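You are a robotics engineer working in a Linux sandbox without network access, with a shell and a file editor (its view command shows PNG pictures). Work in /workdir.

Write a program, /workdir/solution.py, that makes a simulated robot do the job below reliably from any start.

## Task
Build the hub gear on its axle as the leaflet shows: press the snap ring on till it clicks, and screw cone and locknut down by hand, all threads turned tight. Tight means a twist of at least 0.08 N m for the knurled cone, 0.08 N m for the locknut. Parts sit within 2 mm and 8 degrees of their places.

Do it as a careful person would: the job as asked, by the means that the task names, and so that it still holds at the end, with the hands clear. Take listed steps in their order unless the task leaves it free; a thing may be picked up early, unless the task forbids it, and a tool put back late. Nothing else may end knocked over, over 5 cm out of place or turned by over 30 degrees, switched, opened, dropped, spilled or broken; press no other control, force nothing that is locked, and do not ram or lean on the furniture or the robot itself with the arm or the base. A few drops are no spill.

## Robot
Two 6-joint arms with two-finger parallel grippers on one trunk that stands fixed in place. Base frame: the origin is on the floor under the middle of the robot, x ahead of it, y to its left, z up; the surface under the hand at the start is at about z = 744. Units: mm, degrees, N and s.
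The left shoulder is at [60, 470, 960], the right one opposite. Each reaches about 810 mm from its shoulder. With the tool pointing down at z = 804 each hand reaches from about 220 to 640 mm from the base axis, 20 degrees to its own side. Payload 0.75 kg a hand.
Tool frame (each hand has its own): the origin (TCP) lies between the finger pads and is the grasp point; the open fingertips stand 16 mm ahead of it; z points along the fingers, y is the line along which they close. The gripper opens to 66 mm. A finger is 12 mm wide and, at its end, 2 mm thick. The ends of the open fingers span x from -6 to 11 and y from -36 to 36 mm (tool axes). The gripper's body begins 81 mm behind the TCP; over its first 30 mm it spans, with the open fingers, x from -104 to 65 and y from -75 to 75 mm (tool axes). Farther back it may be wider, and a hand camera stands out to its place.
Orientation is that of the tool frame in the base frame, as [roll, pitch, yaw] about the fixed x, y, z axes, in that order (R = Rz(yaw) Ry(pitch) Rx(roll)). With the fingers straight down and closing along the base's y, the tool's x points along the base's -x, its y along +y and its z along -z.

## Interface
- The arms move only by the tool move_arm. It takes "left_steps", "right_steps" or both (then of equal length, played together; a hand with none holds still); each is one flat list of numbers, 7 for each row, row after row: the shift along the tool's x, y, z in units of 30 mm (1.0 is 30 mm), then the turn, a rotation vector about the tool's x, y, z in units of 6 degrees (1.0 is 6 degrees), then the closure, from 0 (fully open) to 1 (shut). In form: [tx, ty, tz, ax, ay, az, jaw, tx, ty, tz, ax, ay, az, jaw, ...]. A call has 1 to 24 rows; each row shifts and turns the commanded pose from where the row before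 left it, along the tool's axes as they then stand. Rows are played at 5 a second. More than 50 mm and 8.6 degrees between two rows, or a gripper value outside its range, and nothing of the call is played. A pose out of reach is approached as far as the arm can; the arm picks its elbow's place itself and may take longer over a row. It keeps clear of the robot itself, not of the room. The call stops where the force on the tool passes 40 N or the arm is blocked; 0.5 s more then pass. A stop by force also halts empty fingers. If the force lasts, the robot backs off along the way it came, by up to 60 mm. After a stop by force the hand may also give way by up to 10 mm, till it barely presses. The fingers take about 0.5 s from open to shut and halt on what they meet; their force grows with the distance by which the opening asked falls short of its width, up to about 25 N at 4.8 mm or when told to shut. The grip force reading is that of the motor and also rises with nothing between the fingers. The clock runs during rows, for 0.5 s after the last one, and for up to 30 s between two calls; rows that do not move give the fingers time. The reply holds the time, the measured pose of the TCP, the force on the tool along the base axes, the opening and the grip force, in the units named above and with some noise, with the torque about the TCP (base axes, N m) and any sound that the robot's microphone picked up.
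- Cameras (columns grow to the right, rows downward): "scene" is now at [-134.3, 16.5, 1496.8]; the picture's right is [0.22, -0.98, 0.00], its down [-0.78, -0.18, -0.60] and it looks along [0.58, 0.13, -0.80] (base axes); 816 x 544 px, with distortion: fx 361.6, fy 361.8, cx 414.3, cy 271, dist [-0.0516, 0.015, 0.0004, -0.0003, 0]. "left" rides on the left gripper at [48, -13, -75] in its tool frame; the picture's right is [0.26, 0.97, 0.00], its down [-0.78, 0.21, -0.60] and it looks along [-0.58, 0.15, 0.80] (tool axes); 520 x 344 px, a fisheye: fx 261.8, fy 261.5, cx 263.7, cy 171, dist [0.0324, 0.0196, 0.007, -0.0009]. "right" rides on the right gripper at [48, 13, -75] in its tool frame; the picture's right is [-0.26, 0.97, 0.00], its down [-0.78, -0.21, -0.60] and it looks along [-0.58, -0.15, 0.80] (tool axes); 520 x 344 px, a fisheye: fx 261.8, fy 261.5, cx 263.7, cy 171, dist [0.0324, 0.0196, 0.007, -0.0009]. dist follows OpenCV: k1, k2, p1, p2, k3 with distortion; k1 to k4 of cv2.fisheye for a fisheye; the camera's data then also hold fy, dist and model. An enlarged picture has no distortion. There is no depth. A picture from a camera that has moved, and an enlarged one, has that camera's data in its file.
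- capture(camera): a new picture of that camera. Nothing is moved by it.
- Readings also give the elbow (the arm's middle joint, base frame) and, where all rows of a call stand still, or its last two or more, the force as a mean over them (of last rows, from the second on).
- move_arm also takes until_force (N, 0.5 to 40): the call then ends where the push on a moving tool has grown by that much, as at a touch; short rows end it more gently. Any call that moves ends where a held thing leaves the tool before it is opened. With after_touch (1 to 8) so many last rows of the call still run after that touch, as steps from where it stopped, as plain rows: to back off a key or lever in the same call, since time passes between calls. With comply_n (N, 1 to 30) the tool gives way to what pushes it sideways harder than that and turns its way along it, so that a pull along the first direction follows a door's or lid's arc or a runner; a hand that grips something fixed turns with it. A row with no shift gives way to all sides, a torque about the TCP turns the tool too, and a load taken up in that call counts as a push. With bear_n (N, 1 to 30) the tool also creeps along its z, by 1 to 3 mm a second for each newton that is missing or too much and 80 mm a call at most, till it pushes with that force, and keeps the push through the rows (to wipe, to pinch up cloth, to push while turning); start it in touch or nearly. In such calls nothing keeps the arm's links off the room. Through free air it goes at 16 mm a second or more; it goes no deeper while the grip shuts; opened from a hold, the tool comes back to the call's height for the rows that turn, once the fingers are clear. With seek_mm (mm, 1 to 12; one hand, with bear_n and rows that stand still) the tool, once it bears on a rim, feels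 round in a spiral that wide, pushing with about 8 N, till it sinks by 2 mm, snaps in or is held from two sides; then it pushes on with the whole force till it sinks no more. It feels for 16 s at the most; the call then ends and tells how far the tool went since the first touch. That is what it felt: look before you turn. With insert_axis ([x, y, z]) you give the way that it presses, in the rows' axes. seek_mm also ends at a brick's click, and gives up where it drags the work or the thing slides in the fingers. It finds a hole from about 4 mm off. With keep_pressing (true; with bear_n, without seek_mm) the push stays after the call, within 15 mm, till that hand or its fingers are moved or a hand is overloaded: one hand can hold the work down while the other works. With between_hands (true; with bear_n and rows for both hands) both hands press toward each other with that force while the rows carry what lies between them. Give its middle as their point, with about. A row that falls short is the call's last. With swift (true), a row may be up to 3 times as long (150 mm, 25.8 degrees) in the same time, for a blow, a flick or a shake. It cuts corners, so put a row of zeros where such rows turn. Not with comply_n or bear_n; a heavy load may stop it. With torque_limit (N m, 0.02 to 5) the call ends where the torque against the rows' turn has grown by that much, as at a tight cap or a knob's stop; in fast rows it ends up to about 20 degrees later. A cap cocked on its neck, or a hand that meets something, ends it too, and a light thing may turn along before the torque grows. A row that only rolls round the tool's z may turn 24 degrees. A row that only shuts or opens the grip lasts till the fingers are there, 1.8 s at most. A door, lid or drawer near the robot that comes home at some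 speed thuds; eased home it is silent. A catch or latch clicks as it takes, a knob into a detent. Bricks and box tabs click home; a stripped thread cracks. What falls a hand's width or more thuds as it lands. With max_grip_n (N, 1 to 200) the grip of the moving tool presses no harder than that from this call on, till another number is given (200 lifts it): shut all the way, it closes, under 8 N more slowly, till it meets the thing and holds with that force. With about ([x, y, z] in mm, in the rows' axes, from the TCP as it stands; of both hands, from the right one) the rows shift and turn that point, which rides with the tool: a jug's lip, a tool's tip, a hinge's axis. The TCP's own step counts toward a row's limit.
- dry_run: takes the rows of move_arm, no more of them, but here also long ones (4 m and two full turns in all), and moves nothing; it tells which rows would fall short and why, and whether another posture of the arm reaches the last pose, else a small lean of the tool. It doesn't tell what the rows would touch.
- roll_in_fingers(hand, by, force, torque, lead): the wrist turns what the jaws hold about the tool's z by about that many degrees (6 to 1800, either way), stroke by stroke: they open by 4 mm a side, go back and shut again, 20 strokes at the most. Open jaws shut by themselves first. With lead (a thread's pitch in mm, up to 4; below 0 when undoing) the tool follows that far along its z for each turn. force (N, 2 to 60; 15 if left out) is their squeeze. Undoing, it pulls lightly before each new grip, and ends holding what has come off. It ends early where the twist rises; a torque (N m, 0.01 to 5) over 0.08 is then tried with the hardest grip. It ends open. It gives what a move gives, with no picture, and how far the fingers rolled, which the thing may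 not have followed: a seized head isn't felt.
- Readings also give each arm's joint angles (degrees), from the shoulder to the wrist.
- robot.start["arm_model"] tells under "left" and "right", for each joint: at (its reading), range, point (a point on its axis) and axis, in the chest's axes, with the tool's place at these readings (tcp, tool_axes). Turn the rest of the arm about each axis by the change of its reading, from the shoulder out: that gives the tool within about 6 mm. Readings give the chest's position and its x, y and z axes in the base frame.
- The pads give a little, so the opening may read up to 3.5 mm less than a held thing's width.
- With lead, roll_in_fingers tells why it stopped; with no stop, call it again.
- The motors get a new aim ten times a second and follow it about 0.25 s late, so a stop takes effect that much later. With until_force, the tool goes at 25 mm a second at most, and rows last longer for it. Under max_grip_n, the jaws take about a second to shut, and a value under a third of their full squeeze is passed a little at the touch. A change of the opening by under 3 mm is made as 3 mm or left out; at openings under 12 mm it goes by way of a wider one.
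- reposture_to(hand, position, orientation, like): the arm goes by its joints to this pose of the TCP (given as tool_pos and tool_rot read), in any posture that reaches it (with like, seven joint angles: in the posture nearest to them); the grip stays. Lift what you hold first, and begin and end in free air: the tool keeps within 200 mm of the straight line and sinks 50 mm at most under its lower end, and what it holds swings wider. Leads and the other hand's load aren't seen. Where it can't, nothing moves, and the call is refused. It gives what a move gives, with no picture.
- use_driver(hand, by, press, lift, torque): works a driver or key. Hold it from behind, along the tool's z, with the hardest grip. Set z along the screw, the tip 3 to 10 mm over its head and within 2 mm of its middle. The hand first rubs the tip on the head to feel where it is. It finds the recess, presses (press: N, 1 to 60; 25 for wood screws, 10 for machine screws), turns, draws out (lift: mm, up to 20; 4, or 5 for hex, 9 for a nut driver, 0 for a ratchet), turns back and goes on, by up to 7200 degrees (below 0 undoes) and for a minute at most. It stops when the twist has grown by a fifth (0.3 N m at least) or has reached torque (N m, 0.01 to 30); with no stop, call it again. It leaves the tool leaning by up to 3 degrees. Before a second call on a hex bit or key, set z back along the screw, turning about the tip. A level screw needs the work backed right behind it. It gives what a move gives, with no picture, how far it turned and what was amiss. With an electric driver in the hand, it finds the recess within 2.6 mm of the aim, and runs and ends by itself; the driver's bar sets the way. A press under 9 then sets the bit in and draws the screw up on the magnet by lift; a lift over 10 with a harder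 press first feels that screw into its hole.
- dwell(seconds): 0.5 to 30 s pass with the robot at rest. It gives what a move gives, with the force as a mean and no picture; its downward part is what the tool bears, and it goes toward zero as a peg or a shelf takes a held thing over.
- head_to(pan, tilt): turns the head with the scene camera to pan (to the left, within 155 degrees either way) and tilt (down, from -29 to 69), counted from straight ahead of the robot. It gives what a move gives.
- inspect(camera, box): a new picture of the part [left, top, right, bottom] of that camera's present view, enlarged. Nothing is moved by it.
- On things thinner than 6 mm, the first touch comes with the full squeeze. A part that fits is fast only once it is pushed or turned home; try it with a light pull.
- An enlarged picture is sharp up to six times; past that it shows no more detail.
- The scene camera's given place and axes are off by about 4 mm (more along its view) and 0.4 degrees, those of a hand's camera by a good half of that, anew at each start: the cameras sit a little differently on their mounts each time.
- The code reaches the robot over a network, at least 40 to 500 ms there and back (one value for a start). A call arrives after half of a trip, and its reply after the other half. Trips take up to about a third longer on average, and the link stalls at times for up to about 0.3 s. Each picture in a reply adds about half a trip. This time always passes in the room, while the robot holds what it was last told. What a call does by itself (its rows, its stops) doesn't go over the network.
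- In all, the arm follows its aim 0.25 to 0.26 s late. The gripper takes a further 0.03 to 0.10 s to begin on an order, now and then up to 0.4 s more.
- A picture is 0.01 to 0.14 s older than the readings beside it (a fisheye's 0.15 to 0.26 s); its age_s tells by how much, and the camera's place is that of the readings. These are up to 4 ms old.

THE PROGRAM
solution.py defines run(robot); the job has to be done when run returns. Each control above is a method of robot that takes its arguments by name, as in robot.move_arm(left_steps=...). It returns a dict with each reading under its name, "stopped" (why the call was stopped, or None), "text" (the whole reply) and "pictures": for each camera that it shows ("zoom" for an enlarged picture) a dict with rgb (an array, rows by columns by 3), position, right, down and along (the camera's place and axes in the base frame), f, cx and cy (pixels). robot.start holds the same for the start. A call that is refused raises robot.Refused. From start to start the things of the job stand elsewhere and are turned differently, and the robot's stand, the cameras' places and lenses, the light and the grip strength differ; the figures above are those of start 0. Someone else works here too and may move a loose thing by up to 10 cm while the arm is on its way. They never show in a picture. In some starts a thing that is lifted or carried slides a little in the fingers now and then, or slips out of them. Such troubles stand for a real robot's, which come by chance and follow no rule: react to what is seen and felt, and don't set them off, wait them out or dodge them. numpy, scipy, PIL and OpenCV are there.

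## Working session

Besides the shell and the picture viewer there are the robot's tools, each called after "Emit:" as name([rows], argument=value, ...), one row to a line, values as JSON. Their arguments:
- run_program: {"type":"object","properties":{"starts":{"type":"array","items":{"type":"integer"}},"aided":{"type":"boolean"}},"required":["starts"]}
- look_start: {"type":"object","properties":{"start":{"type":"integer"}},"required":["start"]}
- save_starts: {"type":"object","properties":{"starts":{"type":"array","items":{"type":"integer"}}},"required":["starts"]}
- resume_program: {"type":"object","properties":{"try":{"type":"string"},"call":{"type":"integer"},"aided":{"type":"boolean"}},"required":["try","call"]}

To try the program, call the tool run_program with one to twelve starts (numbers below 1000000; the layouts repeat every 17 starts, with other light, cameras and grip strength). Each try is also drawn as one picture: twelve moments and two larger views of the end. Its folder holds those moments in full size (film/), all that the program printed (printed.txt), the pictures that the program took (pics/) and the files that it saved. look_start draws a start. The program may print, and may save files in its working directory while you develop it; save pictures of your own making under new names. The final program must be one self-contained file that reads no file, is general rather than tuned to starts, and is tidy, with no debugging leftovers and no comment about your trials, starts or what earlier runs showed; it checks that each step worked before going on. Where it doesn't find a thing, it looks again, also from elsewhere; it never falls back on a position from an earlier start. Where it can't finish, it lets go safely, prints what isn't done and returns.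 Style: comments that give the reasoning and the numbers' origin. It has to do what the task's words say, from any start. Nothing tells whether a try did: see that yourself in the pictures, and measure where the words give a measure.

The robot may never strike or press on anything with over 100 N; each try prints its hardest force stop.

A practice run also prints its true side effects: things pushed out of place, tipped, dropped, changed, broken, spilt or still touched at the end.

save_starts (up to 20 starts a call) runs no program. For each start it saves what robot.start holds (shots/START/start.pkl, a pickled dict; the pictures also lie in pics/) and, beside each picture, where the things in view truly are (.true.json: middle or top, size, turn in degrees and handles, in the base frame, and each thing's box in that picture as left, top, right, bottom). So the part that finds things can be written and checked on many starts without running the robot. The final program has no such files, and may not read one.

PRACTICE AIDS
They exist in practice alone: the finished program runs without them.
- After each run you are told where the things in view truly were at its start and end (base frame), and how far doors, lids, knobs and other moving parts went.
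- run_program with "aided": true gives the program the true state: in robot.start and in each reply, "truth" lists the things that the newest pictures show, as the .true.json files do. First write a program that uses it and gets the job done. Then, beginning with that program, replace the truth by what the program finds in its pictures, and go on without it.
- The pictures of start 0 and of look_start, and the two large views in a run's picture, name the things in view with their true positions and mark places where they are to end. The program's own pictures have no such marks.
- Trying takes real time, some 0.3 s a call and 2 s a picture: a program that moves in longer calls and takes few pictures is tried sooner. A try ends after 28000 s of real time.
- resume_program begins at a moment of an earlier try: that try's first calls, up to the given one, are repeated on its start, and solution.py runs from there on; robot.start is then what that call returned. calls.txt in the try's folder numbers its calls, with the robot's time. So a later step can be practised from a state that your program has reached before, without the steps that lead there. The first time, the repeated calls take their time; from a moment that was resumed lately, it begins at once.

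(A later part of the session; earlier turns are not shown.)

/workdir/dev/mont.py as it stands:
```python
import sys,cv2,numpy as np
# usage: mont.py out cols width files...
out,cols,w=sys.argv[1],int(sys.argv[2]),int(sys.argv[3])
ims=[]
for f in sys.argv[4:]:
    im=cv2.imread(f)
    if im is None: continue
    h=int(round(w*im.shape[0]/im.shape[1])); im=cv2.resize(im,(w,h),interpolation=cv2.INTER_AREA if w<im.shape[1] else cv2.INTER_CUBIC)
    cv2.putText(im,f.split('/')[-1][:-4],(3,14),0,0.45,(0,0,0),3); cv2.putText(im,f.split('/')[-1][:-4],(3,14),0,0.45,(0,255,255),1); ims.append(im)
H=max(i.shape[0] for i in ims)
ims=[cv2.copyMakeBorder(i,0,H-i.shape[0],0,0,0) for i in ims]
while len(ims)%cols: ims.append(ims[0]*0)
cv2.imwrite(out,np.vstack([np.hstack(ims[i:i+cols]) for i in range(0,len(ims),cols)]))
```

```bash
cd /workdir; cat src/40_arm.py; cat src/30_shapes.py
```

```text
# ---------------------------------------------------------------------------------------------
# The arms. Link lengths and joint ranges are those of robot.start["arm_model"]. Joints are
# counted waist, shoulder, elbow, forearm roll, wrist pitch, wrist roll, as for the right arm.
# ---------------------------------------------------------------------------------------------

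UPPER_ARM, FOREARM, HAND, CRANK = 305.85, 300.0, 199.8, 11.228
SHOULDERS = {"left": np.array([60.0, 470.0, 960.0]), "right": np.array([60.0, -470.0, 960.0])}
OPENING = 66.0
RUN_UP = 27.0  # a fine approach begins so far over its goal
# By how much each joint trails its aim, whichever way it moves; refined while the arm works.
FRICTION = np.array([0.2, 0.75, 0.4, 0.06, 0.06, 0.2])
STIFFNESS = np.array([50, 290, 250, 11, 42, 11])  # N m/rad, from how far the joints give under a push


def forward(side, q):
    fore = rot_z(q[0]) @ rot_y(q[1] + q[2])
    wrist = SHOULDERS[side] + rot_z(q[0]) @ rot_y(q[1] + CRANK)[:, 2] * UPPER_ARM + fore[:, 2] * FOREARM
    R = fore @ rot_z(q[3]) @ rot_y(q[4]) @ rot_z(q[5])
    return pose(wrist + HAND * R[:, 2], R)


def joints(side, T):
    """The elbow-up joint angles for one tool pose or many; NaN where it is out of reach."""
    x, y, z = np.moveaxis(T[..., :3, 3] - HAND * T[..., :3, 2] - SHOULDERS[side], -1, 0)
    cosine = (x * x + y * y + z * z - UPPER_ARM ** 2 - FOREARM ** 2) / (2 * UPPER_ARM * FOREARM)
    bend, waist = np.arccos(np.where(np.abs(cosine) > 1, np.nan, cosine)), np.arctan2(y, x)
    upper = np.arctan2(np.hypot(x, y), z) - np.arctan2(FOREARM * np.sin(bend), UPPER_ARM + FOREARM * cosine)
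    cw, sw, cp, sp = (f(a)[..., None] for a in (waist, upper + bend) for f in (np.cos, np.sin))
    out, across, up = cw * T[..., 0, :3] + sw * T[..., 1, :3], cw * T[..., 1, :3] - sw * T[..., 0, :3], T[..., 2, :3]
    down, along = cp * out - sp * up, sp * out + cp * up  # the tool's axes as the forearm sees them
    return np.stack([waist, upper - CRANK * DEG, bend + CRANK * DEG, np.arctan2(across[..., 2], down[..., 2]),
                     np.arccos(np.clip(along[..., 2], -1, 1)), np.arctan2(along[..., 1], -along[..., 0])], -1) / DEG


def room(q):
    """Degrees left to the nearest joint limit. The elbow stays bent, so that it can still correct,
    and the wrist stays off its singular straight pose."""
    low, high = np.array([-170, -100, 22, -165, 15, -168]), np.array([170, 67, 170, 165, 120, 168])
    return np.nan_to_num(np.minimum(q - low, high - q).min(-1), nan=-1.0)


def loads(q):
    """The levers that gravity has on the shoulder, elbow and wrist pitch, each about 1 at most."""
    fore = rot_y(q[1] + q[2])
    hand = (fore @ rot_z(q[3]) @ rot_y(q[4]))
    wrist = hand[1, 1] * hand[0, 2] - hand[0, 1] * hand[1, 2]
    elbow = fore[0, 2] + 0.25 * hand[0, 2]
    return np.array([0, 0.6 * math.sin((q[1] + CRANK) * DEG) + 0.4 * elbow, elbow,
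                     fore[1, 2] * hand[0, 2] - fore[0, 2] * hand[1, 2], wrist, 0])


def to_pixels(picture, points):
    """Where points, given in the camera's own axes, fall in its plain picture."""
    x, y, z = np.asarray(points, float).T
    k = picture["dist"]
    if picture.get("model") == "fisheye":
        t = np.arctan2(np.hypot(x, y), z)
        stretch = t * (1 + k[0] * t ** 2 + k[1] * t ** 4 + k[2] * t ** 6 + k[3] * t ** 8) / (np.hypot(x, y) + 1e-9)
    else:
        r2 = (x * x + y * y) / z ** 2
        stretch = (1 + k[0] * r2 + k[1] * r2 ** 2) / z
    return np.stack([picture["f"] * x * stretch + picture["cx"], picture["f"] * y * stretch + picture["cy"]], 1)


def box_around(picture, camera, points, margin):
    """The box of the plain picture that holds these points with a margin (mm), or None."""
    local = apply(inverse(camera), np.atleast_2d(points))
    if local[:, 2].min() < 15:
        return None
    pixels = to_pixels(picture, np.vstack([local + margin * np.array(d) for d in
                                           ((1, 0, 0), (-1, 0, 0), (0, 1, 0), (0, -1, 0))]))
    size = np.array(picture["rgb"].shape[1::-1])
    low, high = np.clip(pixels.min(0), 0, size), np.clip(pixels.max(0), 0, size)
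    return [int(round(v)) for v in (*low, *high)] if (high - low).min() > 10 else None


class Trouble(Exception):
    """A step did not work out."""


class Arm:
    """One arm. Its poses are true ones: the readings, corrected by the calibration. The joints are
    soft, so each aim is set ahead by the sag and the friction that the joint will trail by."""

    def __init__(self, robot, side):
        self.robot, self.side = robot, side
        self.lens = robot.start["pictures"][side]
        model = robot.start["arm_model"][side]
        start = pose(robot.start[side + "_tool_pos"], np.array(model["tool_axes"]).T)
        self.given_mount = inverse(start) @ camera_pose(self.lens)
        self.errors = np.zeros(15)  # joint offsets (6), flex under gravity (3), camera mount (6)
        self.trail = np.stack([np.zeros(6), FRICTION], 1)
        self.doubt = np.tile(np.diag([0.2, 0.1]) ** 2, (6, 1, 1))
        self.sticking = 0.5  # by how many mm more the waist trails in the small steps of a fine approach
        self.opening, self.heard = OPENING, ""
        self.part = self.held = None  # what it holds, and that thing's pose in the tool frame
        self.rest_pose = pose([300, 0.92 * SHOULDERS[side][1], 1010], rot_y(180))
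        self.read(robot.start)
        self.restart()

    def read(self, reply):
        self.reply = reply
        R = Rotation.from_euler("xyz", reply[self.side + "_tool_rot"], degrees=True).as_matrix()
        q = joints(self.side, pose(reply[self.side + "_tool_pos"], R))
        self.q = self.q if np.isnan(q).any() else q
        self.width = reply[self.side + "_gripper_width"]
        self.twist = -float(R[:, 2] @ reply[self.side + "_torque"])  # against rolling clockwise
        self.heard += str(reply.get("heard") or "")
        if reply.get("heard"): print('    heard', reply["heard"])  #dbg

    def bend(self, q, errors=None):
        errors = self.errors if errors is None else errors
        return errors[:6] + loads(q) * [0, errors[6], errors[7], errors[8], errors[8], 0]

    def mount(self, errors=None):
        errors = self.errors if errors is None else errors
        return self.given_mount @ pose(errors[9:12], rot(errors[12:15]))

    def true_pose(self, q, errors=None):
        return forward(self.side, q + self.bend(q, errors))

    @property
    def tool(self):
        return self.true_pose(self.q)

    @property
    def camera(self):
        return self.tool @ self.mount()

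    def fingers(self, grow):
        """The fingers as a hider. Their pads give, so on a part they stand wider than they read."""
        return fingers_shape(self.width + 1.3 * (self.part is not None)), self.tool, grow

    def hiders(self, grow):
        return [self.fingers(grow)] + ([] if self.part is None else [(self.part.kind.shape, self.tool @ self.held, 0.7)])

    def outline(self, width):
        """Points on the hand and on what it holds (tool frame)."""
        points = hand_points(width)
        return points if self.part is None else np.vstack([points, apply(self.held, self.part.kind.rims)])

    def readings_for(self, T):
        q = joints(self.side, T)
        return q - self.bend(q - self.bend(q))

    def sag(self, q):
        return loads(q) * [0, 1.5, 0.5, 0.0, 0.0, 0] + self.trail[:, 0]

    def learn(self, before):
        """A Kalman step on the sag and the friction of each joint that has just moved freely. The
        robot's own inverse kinematics scatters the joints by 0.05 to 0.2 degrees."""
        miss = self.q - self.want
        for j, scatter in enumerate((0.05, 0.12, 0.2, 0.12, 0.2, 0.15)):
            moved = (self.q[j] - before[j]) * self.way[j]
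            if moved > 0.4:
                h = np.array([1.0, -self.way[j]])
                P = self.doubt[j] + np.diag([0.01 + 0.002 * min(moved, 20), 0.003]) ** 2
                gain = P @ h / (h @ P @ h + scatter ** 2)
                self.trail[j] += gain * np.clip(miss[j], -0.6, 0.6)
                self.doubt[j] = P - np.outer(gain, h @ P)

    def rates(self, q, point):
        """By how many mm a point of the tool moves for a degree of each joint."""
        here = apply(self.true_pose(q), point)
        return np.stack([apply(self.true_pose(q + 0.1 * e), point) - here for e in np.eye(6)], 1) / 0.1

    def bearing_down(self, q, point, force):
        """Where to aim the joints so that, held up at q, a point of the tool pushes straight down.
        Merely aiming lower would also push outward, with more than half of that force."""
        return q - force * self.rates(q, point)[2] / 1000 / DEG ** 2 / STIFFNESS

    def send(self, aims, opening=None, rest=0, **options):
        """Run the motors' aim through these poses, then rest for so many rows."""
        self.opening = self.opening if opening is None else opening
        rows = []
        for aim in aims:
            whole = pose_step(aim, self.aim)
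            for left in range(int(max(norm(whole[:3]) / 49, norm(whole[3:]) / 8.4)) + 1, 0, -1):
                # The robot rounds each row to 0.1 mm and 0.01 degrees; so is it here, to keep count.
                step = pose_step(inverse(self.aim) @ aim, np.eye(4)) / left
                shift, turn = step[:3].round(1), step[3:].round(2)
                rows.append([*(shift / 30), *(turn / 6)])
                self.aim = self.aim @ pose(shift, rot(turn))
        rows += [[0.0] * 6] * rest
        closure = float(np.clip(1 - self.opening / OPENING, 0, 1))
        for k in range(0, len(rows), 24):
            steps = [float(v) for row in rows[k:k + 24] for v in (*row, closure)]
            self.read(self.robot.move_arm(**{self.side + "_steps": steps}, **options))
            if self.reply["stopped"]:
                print('STOPPED', self.reply["stopped"], self.reply["text"][:300])  #dbg
                self.restart()
                raise Trouble(f"the {self.side} arm was stopped: {self.reply['stopped']}")

    def lead(self, q):
        """The aim that brings the joints from where they were last wanted to these readings."""
        # A waist that is to stay gets no lead, or it would creep on.
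        moving = np.abs(q - self.want) > [0.06, 0.01, 0.01, 0.01, 0.01, 0.01]
        self.way, self.want = np.where(moving, np.sign(q - self.want), self.way * [0, 1, 1, 1, 1, 1]), q
        return forward(self.side, q - self.sag(q) + self.trail[:, 1] * self.way)

    def restart(self):
        """At the start and after a stop, the robot's aim is the pose that it measures."""
        self.want, self.way, self.aim = self.q, np.zeros(6), forward(self.side, self.q)

    def room(self, T):
        return room(joints(self.side, T) - self.errors[:6])

    def astray(self):
        """A pose beyond a joint's range changes the robot's aim without a word; it shows as a miss."""
        miss = pose_step(self.tool, self.wanted)
        if norm(miss[:3]) > 12 or norm(miss[3:]) > 3: print('    miss', miss)  #dbg
        return norm(miss[:3]) > 14 or norm(miss[3:]) > 4

    @property
    def wanted(self):
        return self.true_pose(self.want)

    def line(self, goal, start=None, step=30.0):
        """Joint readings along a straight line."""
        start = self.wanted if start is None else start
        way = pose_step(goal, start)
        count = int(max(norm(way[:3]) / step, norm(way[3:]) / 6)) + 1
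        return [self.readings_for(stepped(start, way * (k + 1) / count)) for k in range(count)]

    def go(self, path, opening=None, rest=1):
        """Move through a list of joint readings, one a row."""
        if np.isnan(path).any():
            raise Trouble("a pose is out of reach")
        before = self.q
        self.send([self.lead(q) for q in path], opening, rest)
        self.learn(before)

    def jump(self, T):
        """Go by the joints to a pose in free air. This also makes the aim exactly known again."""
        self.aim = self.lead(self.readings_for(T))
        rpy = Rotation.from_matrix(self.aim[:3, :3]).as_euler("xyz", degrees=True)
        self.read(self.robot.reposture_to(hand=self.side, position=self.aim[:3, 3].tolist(), orientation=rpy.tolist(),
                                          like=list(self.reply[self.side + "_joint angles"])))

    def rise(self, height, rest=1):
        """Go straight up, as far as the arm reaches."""
        self.go([q for q in self.line(shifted(self.wanted, height * UP), step=8) if q[2] > 15], rest=rest)

    def shift(self, way):
        self.send([shifted(self.aim, way)])
        self.want = self.q

    def slants(self, goal):
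        """Lines over a goal, nearly upright, each with how poorly the arm follows it. A joint that
        stops sticks in its friction and no longer answers to corrections, so the waist has to keep
        turning, and the elbow about as fast as the shoulder."""
        q = self.readings_for(goal)
        out, across = polar(1, q[0]), polar(1, q[0] + 90)
        per_out, per_up = (q - self.readings_for(shifted(goal, -e)) for e in (out, UP))
        best = np.clip(-(per_up[2] - 0.9 * per_up[1]) / (per_out[2] - 0.9 * per_out[1]), -0.22, 0.22)
        lines = [(UP + share * best * out + side * across, 8 * (1 - share) * abs(best) + 8 * (0.14 - abs(side)))
                 for share in (1, 0.5, 0) for side in (0.14, -0.14, 0.07, -0.07)]
        return [(line, cost + 100 * (self.room(shifted(goal, RUN_UP * line)) < -0.9)) for line, cost in lines]

    def approach(self, goal, point, line, beyond=0.0):
        """Bring a point of the tool down a line to where it is in the goal pose, to about 0.3 mm.
        Each new orientation lands the hand up to a mm off, so the last steps are plain shifts, long
        enough to keep the joints sliding. About 0.7 of a miss carries over to the next step. Returns
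        how far to the side the point ends."""
        target, across = apply(goal, point), polar(1, self.readings_for(goal)[0] + 90)
        ahead = -np.sign(line @ across) * across
        for redo in range(3):
            top = shifted(goal, RUN_UP * line)
            if norm(apply(self.wanted, point) - apply(top, point)) > 1:
                self.go(self.line(top, step=10.0), rest=0)
            self.go([self.readings_for(shifted(goal, 18 * line))])
            mended = np.zeros(3)
            trace = []  #dbg
            axes = np.array([polar(1, self.q[0]), polar(1, self.q[0] + 90), UP])  #dbg
            for height, lower in ((18, 12), (12, 6), (6, -beyond)):
                miss = apply(self.tool, point) - target - height * line
                trace.append((axes @ miss).round(1))  #dbg
                if height == 6 and norm(miss[:2]) > 1.2 and redo < 2:
                    break
                step = np.clip(0.75 * miss - 0.1 * mended * [1, 1, 0], -4, 4)
                mended += step
                self.shift((max(lower, 0) - height) * line + min(lower, 0) * UP - step + self.sticking / 3 * ahead)
< truncated lines 283-284 >
...eyond * UP)).round(1), 'elbow', round(self.q[2]), axes @ line, round(self.sticking, 1))  #dbg
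                miss = apply(self.tool, point) - target
                self.sticking = np.clip(self.sticking - 0.2 * np.clip(miss @ ahead, -1, 1), 0, 2.5)
                return norm(miss[:2])
            print('    redo', *trace)  #dbg

    def look(self, points, margin):
        """An enlarged picture of what lies around these points, or None if they are out of view. The
        place that comes with a picture differs from the arm's readings by up to a mm. The moves go by
        the readings, so the picture must too, and by fresh ones, since the joints creep."""
        self.send([], rest=1)
        box = box_around(self.lens, self.camera, points, margin)
        if box is None:
            return None
        picture = self.robot.inspect(camera=self.side, box=box)["pictures"]["zoom"]
        return View(picture, self.camera)
# ---------------------------------------------------------------------------------------------
# The kit. Sizes were measured in calibrated close-ups. A part's frame has its origin in the
# middle of its underside and z along its axis.
# ---------------------------------------------------------------------------------------------

AXLE_TOP, AXLE_RADIUS, SUN_TOP = 116.0, 4.75, 54.0
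PIN_CIRCLE = 16.8
PAWL = np.array([(7.55, -3.34), (7.55, -0.61), (-4.41, 3.27), (-7.42, 1.98), (-7.42, -2.03), (-5.42, -3.34)])
POCKET = np.array([(7.8, 13.77), (7.8, 17.0), (-4.5, 21.0), (-7.81, 19.58), (-7.81, 15.21), (-5.64, 13.77)])
POCKET_RADIUS = 17.45        # where the pawl's outline has equal play on all sides of the pocket
PLATE = 1  # the tag of the edges on the stand's base plate


def rectangle(a, b):
    return np.array([[a, b], [-a, b], [-a, -b], [a, -b]], float)


def teeth(count, root, tip, root_width, tip_width, phase=0.0):
    corners = ((root, -root_width), (tip, -tip_width), (tip, tip_width), (root, root_width))
    return np.array([polar(r, phase + k * 360 / count + w / 2 / r / DEG)[:2]
                     for k in range(count) for r, w in corners])


def axle_shape():
    s = Shape().outline(rectangle(31.84, 31.84), 3.9, PLATE, 2).prism(rectangle(31.84, 31.84), 0, 3.9)
    for corner in rectangle(25, 25):
        s.circle(3.96, 5.05, corner, PLATE)
    s.prism(rectangle(13.9, 17.8), 0, 24).circle(13.1, 25.8, tag=PLATE).tube(0, 13.1, 23, 25.8)
    s.circle(9.35, 43).barrel(9.35, 29, 43).tube(0, 9.35, 24, 43)
    s.outline(teeth(21, 7.6, 9.28, 1.78, 0.86, -90), SUN_TOP, step=1.2).tube(0, 9.1, 43, SUN_TOP)
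    s.barrel(4.68, 57, 92).tube(0, 4.68, 43, AXLE_TOP - 0.9)
    return s.circle(4.08, AXLE_TOP, step=0.6).barrel(4.74, 97, 114)


def cage_shape():
    s = Shape().circle(15.35, 5).circle(9.63, 5).circle(15.35, 1.46).circle(9.63, 1.46).tube(9.63, 15.35, 1.46, 5)
    for k in range(10):
        s.circle(2.27, 5, polar(12.5, 36 * k)[:2], tag=1)
    return s


def carrier_shape():
    s = Shape().circle(28.89, 9.7).circle(9.7, 10).circle(28.89, 0.5).circle(9.7, 0.5)
    s.barrel(28.89, 1, 9).tube(9.7, 28.89, 0.5, 10)
    for k in range(3):
        s.circle(3.13, 10, polar(PIN_CIRCLE, 90 + 120 * k)[:2], step=0.5)
    return s


def pin_shape():
    s = Shape().circle(2.11, 20).circle(3.02, 19).circle(3.02, 0.9).circle(2.11, 0).barrel(3.02, 1, 19)
    return s.tube(0, 3.02, 0.9, 19).tube(0, 2.11, 0, 20)


def planet_shape():
    s = Shape().circle(3.82, 10, step=0.5).circle(3.2, 9.37).tube(3.2, 8.4, 0, 9.37).tube(3.82, 7.3, 0, 10)
    return s.outline(teeth(21, 7.45, 8.54, 1.66, 1.3), 10, tag=1, step=0.6).barrel(9.08, 1, 9, tag=1)


def gear_ring_shape():
    s = Shape().circle(29, 17).circle(29, 0.5).barrel(29, 1, 16).circle(24, 22).circle(24, 17)
    s.circle(11.3, 22).circle(11.3, 17).circle(5.92, 17).tube(5.92, 29, 0.5, 17).tube(11.3, 24, 10, 22)
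    return s.outline(POCKET, 22, step=0.5).outline(-POCKET, 22, step=0.5)


def pawl_shape():
    after = unit(np.roll(PAWL, -1, 0) - PAWL) @ [[0, 1], [-1, 0]]
    before = np.roll(after, 1, 0)
    face = PAWL + 0.4 * (after + before) / (1 + (after * before).sum(1))[:, None]  # inside its bevel
    s = Shape().outline(face, 13, step=0.6).outline(PAWL, 12.55, step=0.6).outline(PAWL, 0.83, step=0.7)
    for x, y in PAWL:
        s.line([x, y, 1], [x, y, 12.3])
    return s.block([(*corner, z) for corners, z in ((PAWL, 0.83), (PAWL, 12.55), (face, 13)) for corner in corners])


def clutch_shape():
    s = Shape().circle(4.96, 12, step=0.6).circle(11.04, 0.86).barrel(11.04, 1, 8).tube(4.96, 11.04, 0.86, 8).tube(4.96, 7.53, 0, 12)
    for a in range(0, 360, 90):
        R = rot_z(a)
        s.circle(11.04, 12, span=(a - 15, a + 15), step=0.6).circle(7.53, 12, span=(a + 26, a + 64), step=0.6)
        s.circle(11.04, 8.05, span=(a + 18, a + 72), step=0.6)
        s.prism([(R @ [x, y, 0])[:2] for x in (6, 10.5) for y in (-3.17, 3.17)], 1, 12)
        for y in (-3.17, 3.17):
            s.line(R @ [7, y, 12], R @ [10.5, y, 12], step=0.5).line(R @ [10.57, y, 12], R @ [10.57, y, 8.2], step=0.7)
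    return s


def ball_ring_shape():
    s = Shape().circle(29, 15.8).circle(29, 0.5).barrel(29, 1, 15).circle(21, 18).circle(16.5, 18)
    return s.circle(16.1, 15).circle(9.55, 15).tube(9.55, 29, 0.5, 15).tube(16.5, 21, 10, 18)


def driver_shape():
    s = Shape().circle(4.92, 22, step=0.6).circle(21.06, 12).circle(21.06, 8).barrel(17.25, 12.5, 20.5)
    s.circle(9.1, 0.8).circle(4.92, 0.6).tube(4.9, 9.1, 0.8, 8).tube(4.9, 21.06, 8, 12).tube(4.9, 15, 12, 22).tube(4.9, 17.25, 12, 21)
    for a in (90, 210, 330):
        R = rot_z(a)
        s.circle(16.35, 22, span=(a + 13, a + 107)).circle(17.25, 21.1, span=(a + 13, a + 107))
        s.circle(17.25, 12, span=(a + 13, a + 107)).line(R @ [15.09, -3.25, 22], R @ [15.09, 3.25, 22], step=0.4)
        for y in (-3.25, 3.25):
            s.line(R @ [15.09, y, 22], R @ [16, y, 22], step=0.3).line(R @ [16.97, y, 21], R @ [16.97, y, 12.5], step=0.8)
    return s


def dust_ring_shape():
    return Shape().circle(27, 3).circle(17.34, 3).circle(27, 0).tube(17.34, 27, 0, 3)


def sprocket_shape():
    s = Shape().tube(17.55, 22.67, 0, 3)
    for k in range(13):
        R, between = rot_z(180 + k * 360 / 13), rot_z(180 + (k + 0.5) * 360 / 13)
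        s.line(R @ [29.2, -1.83, 3], R @ [29.2, 1.83, 3], step=0.8).line(between @ [22.67, -0.8, 3], between @ [22.67, 0.8, 3])
        s.prism([(R @ [x, side * y, 0])[:2] for x, y in ((22, 2.9), (29.2, 1.83)) for side in (-1, 1)], 0, 3)
        for side in (-1, 1):
            s.line(R @ [29.2, side * 1.83, 3], R @ [24.78, side * 2.54, 3], step=0.8)
    for a in (90, 210, 330):
        R = rot_z(a)
        s.circle(17.55, 3, span=(a + 10, a + 110)).line(R @ [15.45, -2.77, 3], R @ [15.45, 2.77, 3], step=0.3)
        for y in (-2.77, 2.77):
            s.line(R @ [15.45, y, 3], R @ [17.2, y, 3], step=0.3)
    return s


def snap_ring_shape():
    return Shape().circle(17.57, 2.8).circle(20.15, 2.8).circle(17.52, 0.55).circle(20.24, 0.55).tube(17.57, 20.15, 0.55, 2.8)


def cone_shape():
    s = Shape().circle(11.86, 9).circle(5.39, 9, step=0.6).circle(4.97, 8.56)
    return s.circle(12.16, 1.4).barrel(12.21, 2, 8).tube(4.97, 11.86, 1.4, 8.56).tube(5.39, 11.86, 1.4, 9)


def nut_shape():
    corners = np.array([polar(9.87, 60 * k)[:2] for k in range(6)])
    s = Shape().circle(5.76, 8, step=0.6).circle(4.97, 7.25).outline(corners, 0.4).tube(4.97, 8.54, 0.4, 7.25)
    for k, (x, y) in enumerate(corners):
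        R = rot_z(60 * k + 30)
        s.line([x, y, 1], [x, y, 7], step=0.7).line(R @ [8.54, -2.3, 8], R @ [8.54, 2.3, 8], step=0.5)
        s.circle(8.86, 8, span=(60 * k - 13, 60 * k + 13), step=0.6)
        s.prism([(R @ [u, v, 0])[:2] for u, v in ((6, 3.4), (6, -3.4), (8.54, 4.9), (8.54, -4.9))], 0.4, 7.3)
    return s


class Grip:
    """The hand's bearing in the part's frame, the width between the fingers, the point between
    them, by how much the line along which they close slopes, and how far they reach past the point."""

    def __init__(self, bearing, width, point=(0, 0), slope=0, past=0):
        self.bearing, self.width, self.point, self.slope, self.past = bearing, width, point, slope, past


def all_round(width, count=60, first=0.0, past=0):
    return [Grip(first + k * 360 / count, width, past=past) for k in range(count)]


def circles(*profile):
    """Points on the circles that have these radii and heights."""
    return [polar(r, a, z) for r, z in profile for a in range(0, 360, 15)]


class Kind:
    """A kind of part.
    period: its look repeats every so many degrees about its axis (0: it is round).
    turn: it may be built in turned by any multiple of this.
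    face: the ring (inner radius, outer radius, height) that shows its tone from above.
    tip: how high over its underside the fingers end when they hold it.
    posts: upright cylinders (x, y, radius, top) that hold it, for keeping clear of it.
    falls: the attitudes in which it can lie when it has toppled.
    rims: its outermost points, if it is no plain tube."""

    def __init__(self, name, count, shape, radius, height, period, turn, tone, face, tip, grips, posts=None, falls=(),
                 rims=None):
        self.name, self.count, self.shape, self.radius, self.height = name, count, shape, radius, height
        self.period, self.turn, self.tone, self.face, self.tip, self.grips = period, turn, tone, face, tip, grips
        self.posts, self.falls = np.array(posts or [(0, 0, radius, height)], float), falls
        self.rims = np.array(rims or circles(*product((radius, min(tube[0] for tube in shape.tubes)), (0, height))))

    def middle(self, T):
        return apply(T, [0, 0, self.height / 2])

    def lowest(self, T):
        return apply(T, self.rims)[:, 2].min()


ON_SIDE, ON_HEAD = rot([90, 0, 0]), rot([180, 0, 0])
AXLE = axle_shape()
CAGE = Kind("ball cage", 2, cage_shape(), 15.4, 6, 36, 36, "brass", (10, 15, 5), 1.5, all_round(30.7))
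CARRIER = Kind("planet carrier", 1, carrier_shape(), 29, 10, 120, 120, "black", (11, 28, 10), 3, all_round(58),
               falls=[ON_SIDE, ON_HEAD])
PIN = Kind("planet pin", 3, pin_shape(), 3, 20, 0, 6, "steel", (0, 2.6, 20), 12.5, all_round(6), falls=[ON_SIDE])
PLANET = Kind("planet gear", 3, planet_shape(), 9.1, 10, 360 / 21, 6, "steel", (4, 8, 10), 3.3, all_round(17),
              falls=[ON_SIDE])
GEAR_RING = Kind("gear ring", 1, gear_ring_shape(), 29, 22, 180, 180, "blue", (12, 28, 19), 8, all_round(58),
                 [(0, 0, 29, 17), (0, 0, 24, 22)], [ON_SIDE, ON_HEAD])
# Only the first two grips, square on its ends, take a pawl into its pocket. The others serve to
# move it: on its sides, along its back (which slants by 18 degrees) when it lies on that, or
# sloping where the axle is in the way. From a sloping grip it squares up to the pads.
PAWL_GRIPS = ([Grip(bearing, 14.95, (0, -1.3)) for bearing in (90, 270)]
              + [Grip(bearing, 6.5, (-3, -0.1)) for bearing in (0, 180)]
              + [Grip(bearing, 15.9, (0, -1.3)) for bearing in (72, 252)]
              + [Grip(bearing, 16, (0, -1.3), slope) for slope in (-22, 22) for bearing in (90, 270)])
PAWL_KIND = Kind("pawl", 2, pawl_shape(), 8.2, 13, 360, 360, "black", (0, 4, 8), 7.6, PAWL_GRIPS,
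                 [(-4.3, -0.1, 3.7, 13), (0, -0.8, 3.2, 13), (5, -1.7, 3, 13)],
                 [ON_SIDE, ON_SIDE.T @ rot_z(18), ON_HEAD], [(x, y, z) for x, y in PAWL for z in (0, 13)])
CLUTCH = Kind("bronze clutch", 1, clutch_shape(), 11, 12, 90, 90, "bronze", (5.5, 10.5, 10), 4.7, all_round(22),
              falls=[ON_SIDE, ON_HEAD])
BALL_RING = Kind("ball ring", 1, ball_ring_shape(), 29, 18, 0, 6, "steel", (11, 28, 16), 7, all_round(58),
                 [(0, 0, 29, 16), (0, 0, 21, 18)], [ON_SIDE, ON_HEAD])
# The driver is held by its flange, which the fingers meet first whichever way up it is. It does
# not stay on its side: from a lean of up to 73 degrees it falls upright, from more onto its head.
DRIVER = Kind("sprocket driver", 1, driver_shape(), 21, 22, 120, 120, "steel", (6, 17, 21), 10, all_round(42.1, past=2),
              [(0, 0, 21, 12), (0, 0, 17.2, 22)], [rot([71, 0, 0]) @ rot_z(a) for a in (0, 40, 80)] + [ON_HEAD],
              circles((4.9, 0), (9.1, 0), (21, 8), (21, 12), (17.2, 22)))
DUST_RING = Kind("dust ring", 1, dust_ring_shape(), 27, 3, 0, 6, "black", (18, 26.5, 3), -0.7, all_round(54))
# With 13 teeth, each finger meets a tooth only where the grip lies a quarter of a pitch off one.
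SPROCKET = Kind("three-lug sprocket", 1, sprocket_shape(), 29, 3, 360, 120, "steel", (17.5, 24, 3), -0.7,
                all_round(57, 26, 90 + 90 / 13))
SNAP_RING = Kind("snap ring", 1, snap_ring_shape(), 20.25, 3, 0, 6, "brass", (17.6, 20.2, 2.5), -0.7, all_round(40.6))
CONE = Kind("knurled cone", 1, cone_shape(), 12.2, 9, 0, 6, "blue", (5.5, 11.8, 9), 3.6, all_round(24.3), falls=[ON_SIDE])
NUT = Kind("locknut", 1, nut_shape(), 9.8, 8, 60, 60, "steel", (5.7, 8.8, 8), 3, all_round(17, 6, 30), falls=[ON_SIDE])
KINDS = (CAGE, CARRIER, PIN, PLANET, GEAR_RING, PAWL_KIND, CLUTCH, BALL_RING, DRIVER, DUST_RING, SPROCKET,
         SNAP_RING, CONE, NUT)
SLIM = (PIN, PAWL_KIND)  # these cannot lean on the mat: they stand upright or they lie

# The kit's mat is one piece with the axle stand and the pegs that parts are laid out on. In the
# axle's frame: its extent in x and y, and for each peg the kind it is for, x, y, the radius and
# height of its seat, and the radius and height of its stub.
MAT = ((-183, 143), (-197, 197))
PEGS = [(CAGE, -98, 168, 13.5, 6, 9.3, 9), (CAGE, -98, 105, 13.5, 6, 9.3, 9), (CARRIER, -23, 118, 14, 4, 9.3, 9),
        (PIN, -160, 170, 8.5, 4, 0, 0), (PIN, -160, 127, 8.5, 4, 0, 0), (PIN, -160, 83.5, 8.5, 4, 0, 0),
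        (PLANET, -161, 32, 6.3, 4, 2.7, 9), (PLANET, -161, -18, 6.3, 4, 2.7, 9), (PLANET, -161, -68, 6.3, 4, 2.7, 9),
        (CLUTCH, -98, 41.5, 8, 4, 4.3, 9), (CONE, -98, -22, 9, 4, 4.3, 9), (NUT, -98, -84, 7, 4, 4.3, 9),
        (DRIVER, -26, -112, 8.5, 4, 4.3, 12), (DUST_RING, 59, -165, 21, 8, 16.8, 11),
        (SPROCKET, 105, -70, 21, 10, 14.7, 13), (SNAP_RING, -98, -160, 18, 10, 17.2, 12.5)]

PADS = np.array([3.65, 0.0, 16.0])  # midway between the middles of the 10 mm wide fingertips (tool frame)


def fingers_shape(width):
    """Both fingers at this opening, with the edges that their own camera shows cleanly. They are
    toed in by 5.5 degrees, so they grip with their very ends."""
    s = Shape()
    for side in (-1, 1):
        end, middle, root = (np.array([[x, side * (width / 2 + y), z] for x, y in corners]) for z, corners in (
            (16, ((-1.4, 0), (8.7, 0), (8.7, 1), (-1.4, 1))),
            (-30, ((-17.9, 4.4), (24.1, 4.4), (17.6, 22.6), (-17.9, 19.6))),
            (-50, ((-24.5, 6.4), (34, 6.4), (28, 28), (-24.5, 28)))))
        s.block(np.vstack([end, middle])).block(np.vstack([middle, root])).line(end[0], end[1], step=0.5)
        for k in (0, 2):
            s.line(end[k], end[k] + 0.8 * (middle[k] - end[k]), step=0.7)
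    return s
```

```bash
cd /workdir; ls runs/057_start73/dbg | sed -n 135,215p | tr '\n' ' '; grep -n "cage" runs/057_start*/log.txt | grep "pick ball cage" | cut -c1-120; sed -n 490,530p runs/057_start73/log.txt | cut -c1-200
```

```text
135_built-ball-ring.jpg 136_held-ball-cage.jpg 137_built-ball-ring.jpg 138_held-ball-cage.jpg 139_built-ball-ring.jpg 140_held-ball-cage.jpg 141_built-ball-ring.jpg 142_held-ball-cage.jpg 143_built-ball-ring.jpg 144_held-ball-cage.jpg 145_built-ball-ring.jpg 146_held-ball-cage.jpg 147_built-ball-ring.jpg 148_held-ball-cage.jpg 149_built-ball-ring.jpg 150_held-ball-cage.jpg 151_built-ball-ring.jpg 152_held-ball-cage.jpg 153_built-ball-ring.jpg 154_held-ball-cage.jpg 155_built-ball-ring.jpg 156_held-ball-cage.jpg 157_built-ball-ring.jpg 158_held-ball-cage.jpg 159_check-ball-cage.jpg 160_check-ball-cage.jpg 161_far-ball-cage.jpg 162_held-ball-cage.jpg 163_change.jpg 164_change.jpg 165_change.jpg 166_change.jpg 167_change.jpg 168_examine.jpg 169_examine.jpg 170_examine.jpg 171_far-ball-cage.jpg 172_held-ball-cage.jpg 173_held-ball-cage.jpg 174_built-ball-ring.jpg 175_held-ball-cage.jpg 176_built-ball-ring.jpg 177_held-ball-cage.jpg 178_built-ball-ring.jpg 179_held-ball-cage.jpg 180_built-ball-ring.jpg 181_held-ball-cage.jpg 182_built-ball-ring.jpg 183_held-ball-cage.jpg 184_built-ball-ring.jpg 185_held-ball-cage.jpg 186_built-ball-ring.jpg 187_held-ball-cage.jpg 188_built-ball-ring.jpg 189_held-ball-cage.jpg 190_built-ball-ring.jpg 191_held-ball-cage.jpg 192_built-ball-ring.jpg 193_held-ball-cage.jpg 194_built-ball-ring.jpg 195_held-ball-cage.jpg 196_built-ball-ring.jpg 197_held-ball-cage.jpg 198_check-ball-cage.jpg 199_check-ball-cage.jpg 200_far-ball-cage.jpg 201_held-ball-cage.jpg 202_held-ball-cage.jpg 203_built-ball-ring.jpg 204_held-ball-cage.jpg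 205_built-ball-ring.jpg 206_held-ball-cage.jpg 207_built-ball-ring.jpg 208_held-ball-cage.jpg 209_built-ball-ring.jpg 210_held-ball-cage.jpg 211_built-ball-ring.jpg 212_held-ball-cage.jpg 213_check-ball-cage.jpg 214_far-sprocket-driver.jpg 215_held-sprocket-driver.jpg runs/057_start53/log.txt:28:  pick ball cage right cost 3.9 b 30 tilt 14 turn 108 lift 0.0 slope 0
runs/057_start53/log.txt:278:  pick ball cage right cost 5.1 b 60 tilt 14 turn 324 lift 3.0 slope 0
runs/057_start54/log.txt:28:  pick ball cage right cost 3.7 b 186 tilt -16 turn 144 lift 0.0 slope 0
runs/057_start54/log.txt:304:  pick ball cage right cost 5.7 b 36 tilt 20 turn 36 lift 3.0 slope 0
runs/057_start65/log.txt:28:  pick ball cage left cost 3.4 b 264 tilt -4 turn 288 lift 0.0 slope 0
runs/057_start65/log.txt:267:  pick ball cage left cost 4.1 b 12 tilt -4 turn 108 lift 3.0 slope 0
runs/057_start66/log.txt:28:  pick ball cage left cost 3.1 b 330 tilt 20 turn 72 lift 0.0 slope 0
runs/057_start66/log.txt:264:  pick ball cage left cost 6.0 b 198 tilt -22 turn 252 lift 3.0 slope 0
runs/057_start67/log.txt:28:  pick ball cage right cost 4.1 b 204 tilt -16 turn 144 lift 0.0 slope 0
runs/057_start67/log.txt:285:  pick ball cage left cost 6.5 b 192 tilt -22 turn 288 lift 3.0 slope 0
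runs/057_start68/log.txt:28:  pick ball cage left cost 2.8 b 330 tilt -4 turn 216 lift 0.0 slope 0
runs/057_start68/log.txt:257:  pick ball cage left cost 4.5 b 180 tilt -4 turn 324 lift 3.0 slope 0
runs/057_start69/log.txt:28:  pick ball cage right cost 4.9 b 204 tilt -16 turn 144 lift 0.0 slope 0
runs/057_start69/log.txt:299:  pick ball cage left cost 5.9 b 30 tilt 20 turn 288 lift 3.0 slope 0
runs/057_start70/log.txt:28:  pick ball cage right cost 4.2 b 192 tilt -16 turn 144 lift 0.0 slope 0
runs/057_start70/log.txt:365:  pick ball cage right cost 5.4 b 174 tilt -10 turn 36 lift 3.0 slope 0
runs/057_start71/log.txt:28:  pick ball cage right cost 3.6 b 186 tilt -16 turn 144 lift 0.0 slope 0
runs/057_start71/log.txt:275:  pick ball cage right cost 5.8 b 36 tilt 20 turn 324 lift 3.0 slope 0
runs/057_start72/log.txt:28:  pick ball cage right cost 3.7 b 252 tilt -10 turn 36 lift 0.0 slope 0
runs/057_start72/log.txt:265:  pick ball cage left cost 5.3 b 24 tilt 14 turn 252 lift 3.0 slope 0
runs/057_start73/log.txt:28:  pick ball cage right cost 3.8 b 252 tilt -16 turn 36 lift 0.0 slope 0
runs/057_start73/log.txt:292:  pick ball cage right cost 7.2 b 204 tilt -22 turn 0 lift 3.0 slope 0
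runs/057_start73/log.txt:367:  pick ball cage right cost 5.0 b 54 tilt 8 turn 0 lift 3.0 slope 0
runs/057_start73/log.txt:427:  pick ball cage right cost 4.6 b 132 tilt -16 turn 72 lift 3.0 slope 0
runs/057_start73/log.txt:501:  pick ball cage right cost 5.6 b 246 tilt -10 turn 324 lift 3.0 slope 0
runs/057_start74/log.txt:28:  pick ball cage left cost 3.1 b 0 tilt -4 turn 252 lift 0.0 slope 0
runs/057_start74/log.txt:264:  pick ball cage left cost 4.2 b 276 tilt -4 turn 324 lift 3.0 slope 0
    built ball ring score 0.81 [  -0.2    -0.59   -0.23   -0.08    0.24 -108.02]
    approach [1.1 1.7 0.6] [-0.9  0.3 -0.8] [-1.  -0.  -0.6] [1.2 0.4 2.1] elbow 53 [0.   0.07 1.  ] 0.7
    sink 3:0.0 -0:1.1 -1:2.0 [ 1.61 -0.93]
    attempt 11: above 0.6 lift 3.0 mouth 5
    held ball cage score 0.75 w 29.6 [ 0.1   0.04 -0.16  0.14  0.58  0.08]
    check ball cage score 0.84 [ 1.79 -1.81  2.52 -4.31 -3.46 -1.17]
    check ball cage score 0.87 [ 1.55 -1.57  2.57 -4.38 -3.25 -1.13]
NOT SEATED ball cage
== checkpoint 13_1182 call 1182
  choose ball cage direct 5.6 pick 2.8 seat 2.8 lean 5
    loose ball cage score 0.92 lean 6 [0.65 0.47 0.2 ] [487.45 -77.53 824.32]
  pick ball cage right cost 5.6 b 246 tilt -10 turn 324 lift 3.0 slope 0
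    approach [-1.9 -1.7 -2.5] [-3.3  0.3 -4. ] [-0.2 -0.5 -0.3] [0.9 0.8 2.8] elbow 43 [-0.04 -0.14  1.  ] 0.8
    shut: miss [0.16 1.2  2.81] 
    redo [-1.9 -0.6 -2.5] [-2.5 -1.3 -2.8] [-1.1  1.1 -1. ]
    approach [ 0.1 -1.   1.1] [0.4 0.9 0.7] [-0.4  0.1  0.5] [-0.   0.1  0.4] elbow 47 [-0.04 -0.14  1.  ] 0.6
    shut: miss [-0.09  0.11  0.39] 
    shut: width 29.6 of 30.7
    held ball cage score 0.89 w 29.6 [ 0.4  -0.07 -0.38  4.01 -1.45  0.27]
    held ball cage score 0.77 w 29.6 [ 0.09  0.04 -0.2   0.24  0.    0.07]
    built ball ring score 0.79 [   1.04    0.54   -0.99   -0.14   -0.26 -108.  ]
    approach [-0.8 -1.4  0.8] [-0.2 -0.7  1. ] [ 0.5 -0.4  0.9] [ 0.6  0.3 -0.1] elbow 58 [-0.01  0.07  1.  ] 0.6
    sink 1:0.0 -0:1.0 -1:1.9 [0.78 1.11]
    attempt 0: above 0.6 lift 3.0 mouth 5
    held ball cage score 0.75 w 29.6 [ 0.05  0.01 -0.1  -0.01  0.13 -0.04]
    built ball ring score 0.86 [   1.03    0.63   -1.26    0.16   -0.11 -108.  ]
    approach [0.1 1.4 0.6] [ 0.5 -0.2  0.4] [0.8 0.2 0.8] [0.3 0.2 0. ] elbow 59 [-0.01  0.07  1.  ] 0.6
    sink 1:0.0 -0:1.1 -1:2.0 [0.8  0.77]
    attempt 1: above 0.7 lift 3.0 mouth 5
    held ball cage score 0.75 w 29.6 [-0.02 -0.03  0.11 -0.01 -0.03 -0.05]
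    built ball ring score 0.85 [   1.04    0.46   -1.19   -0.05   -0.24 -107.99]
    redo [ 1.3  0.1 -0. ] [-0.5  0.7  0.1] [0.5 1.1 0.5]
    approach [ 0.3 -0.2  2.7] [-0.2  0.4 -0.5] [ 0.7  0.6 -0.1] [0.7 0.3 0. ] elbow 57 [-0.01  0.07  1.  ] 0.7
    sink 1:0.0 -0:1.2 -1:2.2 -2:3.2 -4:4.1 [2.38 2.21]
    attempt 2: above 0.6 lift 3.0 mouth 5
    held ball cage score 0.74 w 29.8 [ 0.01  0.   -0.02 -0.16  0.03 -0.1 ]
    built ball ring score 0.83 [   0.79    0.67   -1.09   -0.04   -0.2  -107.99]
    approach [0.9 0.9 1.1] [0.7 1.1 0.8] [-0.7  0.6 -1.1] [ 0.   0.6 -0.5] elbow 58 [-0.01 -0.07  1.  ] 0.8
    sink 1:0.0 [-1.18  0.5 ]
    attempt 3: above 0.5 lift 3.0 mouth 5
    held ball cage score 0.74 w 29.8 [-0.05 -0.01  0.08  0.06 -0.17 -0.03]
```

```bash
cd /workdir/runs/057_start73/dbg; python3 /workdir/dev/mont.py /tmp/m1.jpg 4 450 133_* 134_* 135_* 136_* 158_* 159_* 160_* 161_* 162_* 168_* 171_* 172_*; sed -n 530,545p ../log.txt | cut -c1-200
```

```text
    held ball cage score 0.74 w 29.8 [-0.05 -0.01  0.08  0.06 -0.17 -0.03]
    built ball ring score 0.83 [   1.01    0.65   -1.35    0.03   -0.3  -107.99]
    approach [-0.1  0.2  0.6] [ 0.7 -0.1  0.2] [-0.8  0.4 -0.4] [0.  0.7 0.2] elbow 58 [-0.01 -0.07  1.  ] 0.6
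    sink 1:0.0 -0:1.2 -1:2.2 [0.31 0.48]
    attempt 4: above 0.7 lift 3.0 mouth 5
    held ball cage score 0.73 w 29.8 [-0.07  0.    0.04  0.05 -0.36 -0.08]
    check ball cage score 0.82 [-0.06  0.06  2.28 -0.23 -0.8  -0.6 ]
== checkpoint 14_1276 call 1276
  choose sprocket driver direct 2.5 pick 0.8 seat 1.5 lean 0
    loose sprocket driver score 0.81 lean 0 [ 1.06 -0.42 -0.62] [ 481.74 -154.42  744.94]
  pick sprocket driver right cost 2.6 b 24 tilt 14 turn 120 lift 0.0 slope 0
    approach [-0.4 -0.3  0.5] [ 0.1 -0.5  0.5] [-0.1  0.1 -0.5] [1.  0.4 0.2] elbow 87 [0.22 0.14 1.  ] 0.5
    shut: miss [0.54 0.89 0.22] 
    shut: width 40.9 of 42.1
    held sprocket driver score 0.82 w 40.9 [-0.19  0.15 -0.14 -0.02 -0.23 -0.13]
    held sprocket driver score 0.80 w 40.9 [-0.03 -0.01  0.06  0.02 -0.02 -0.01]
```

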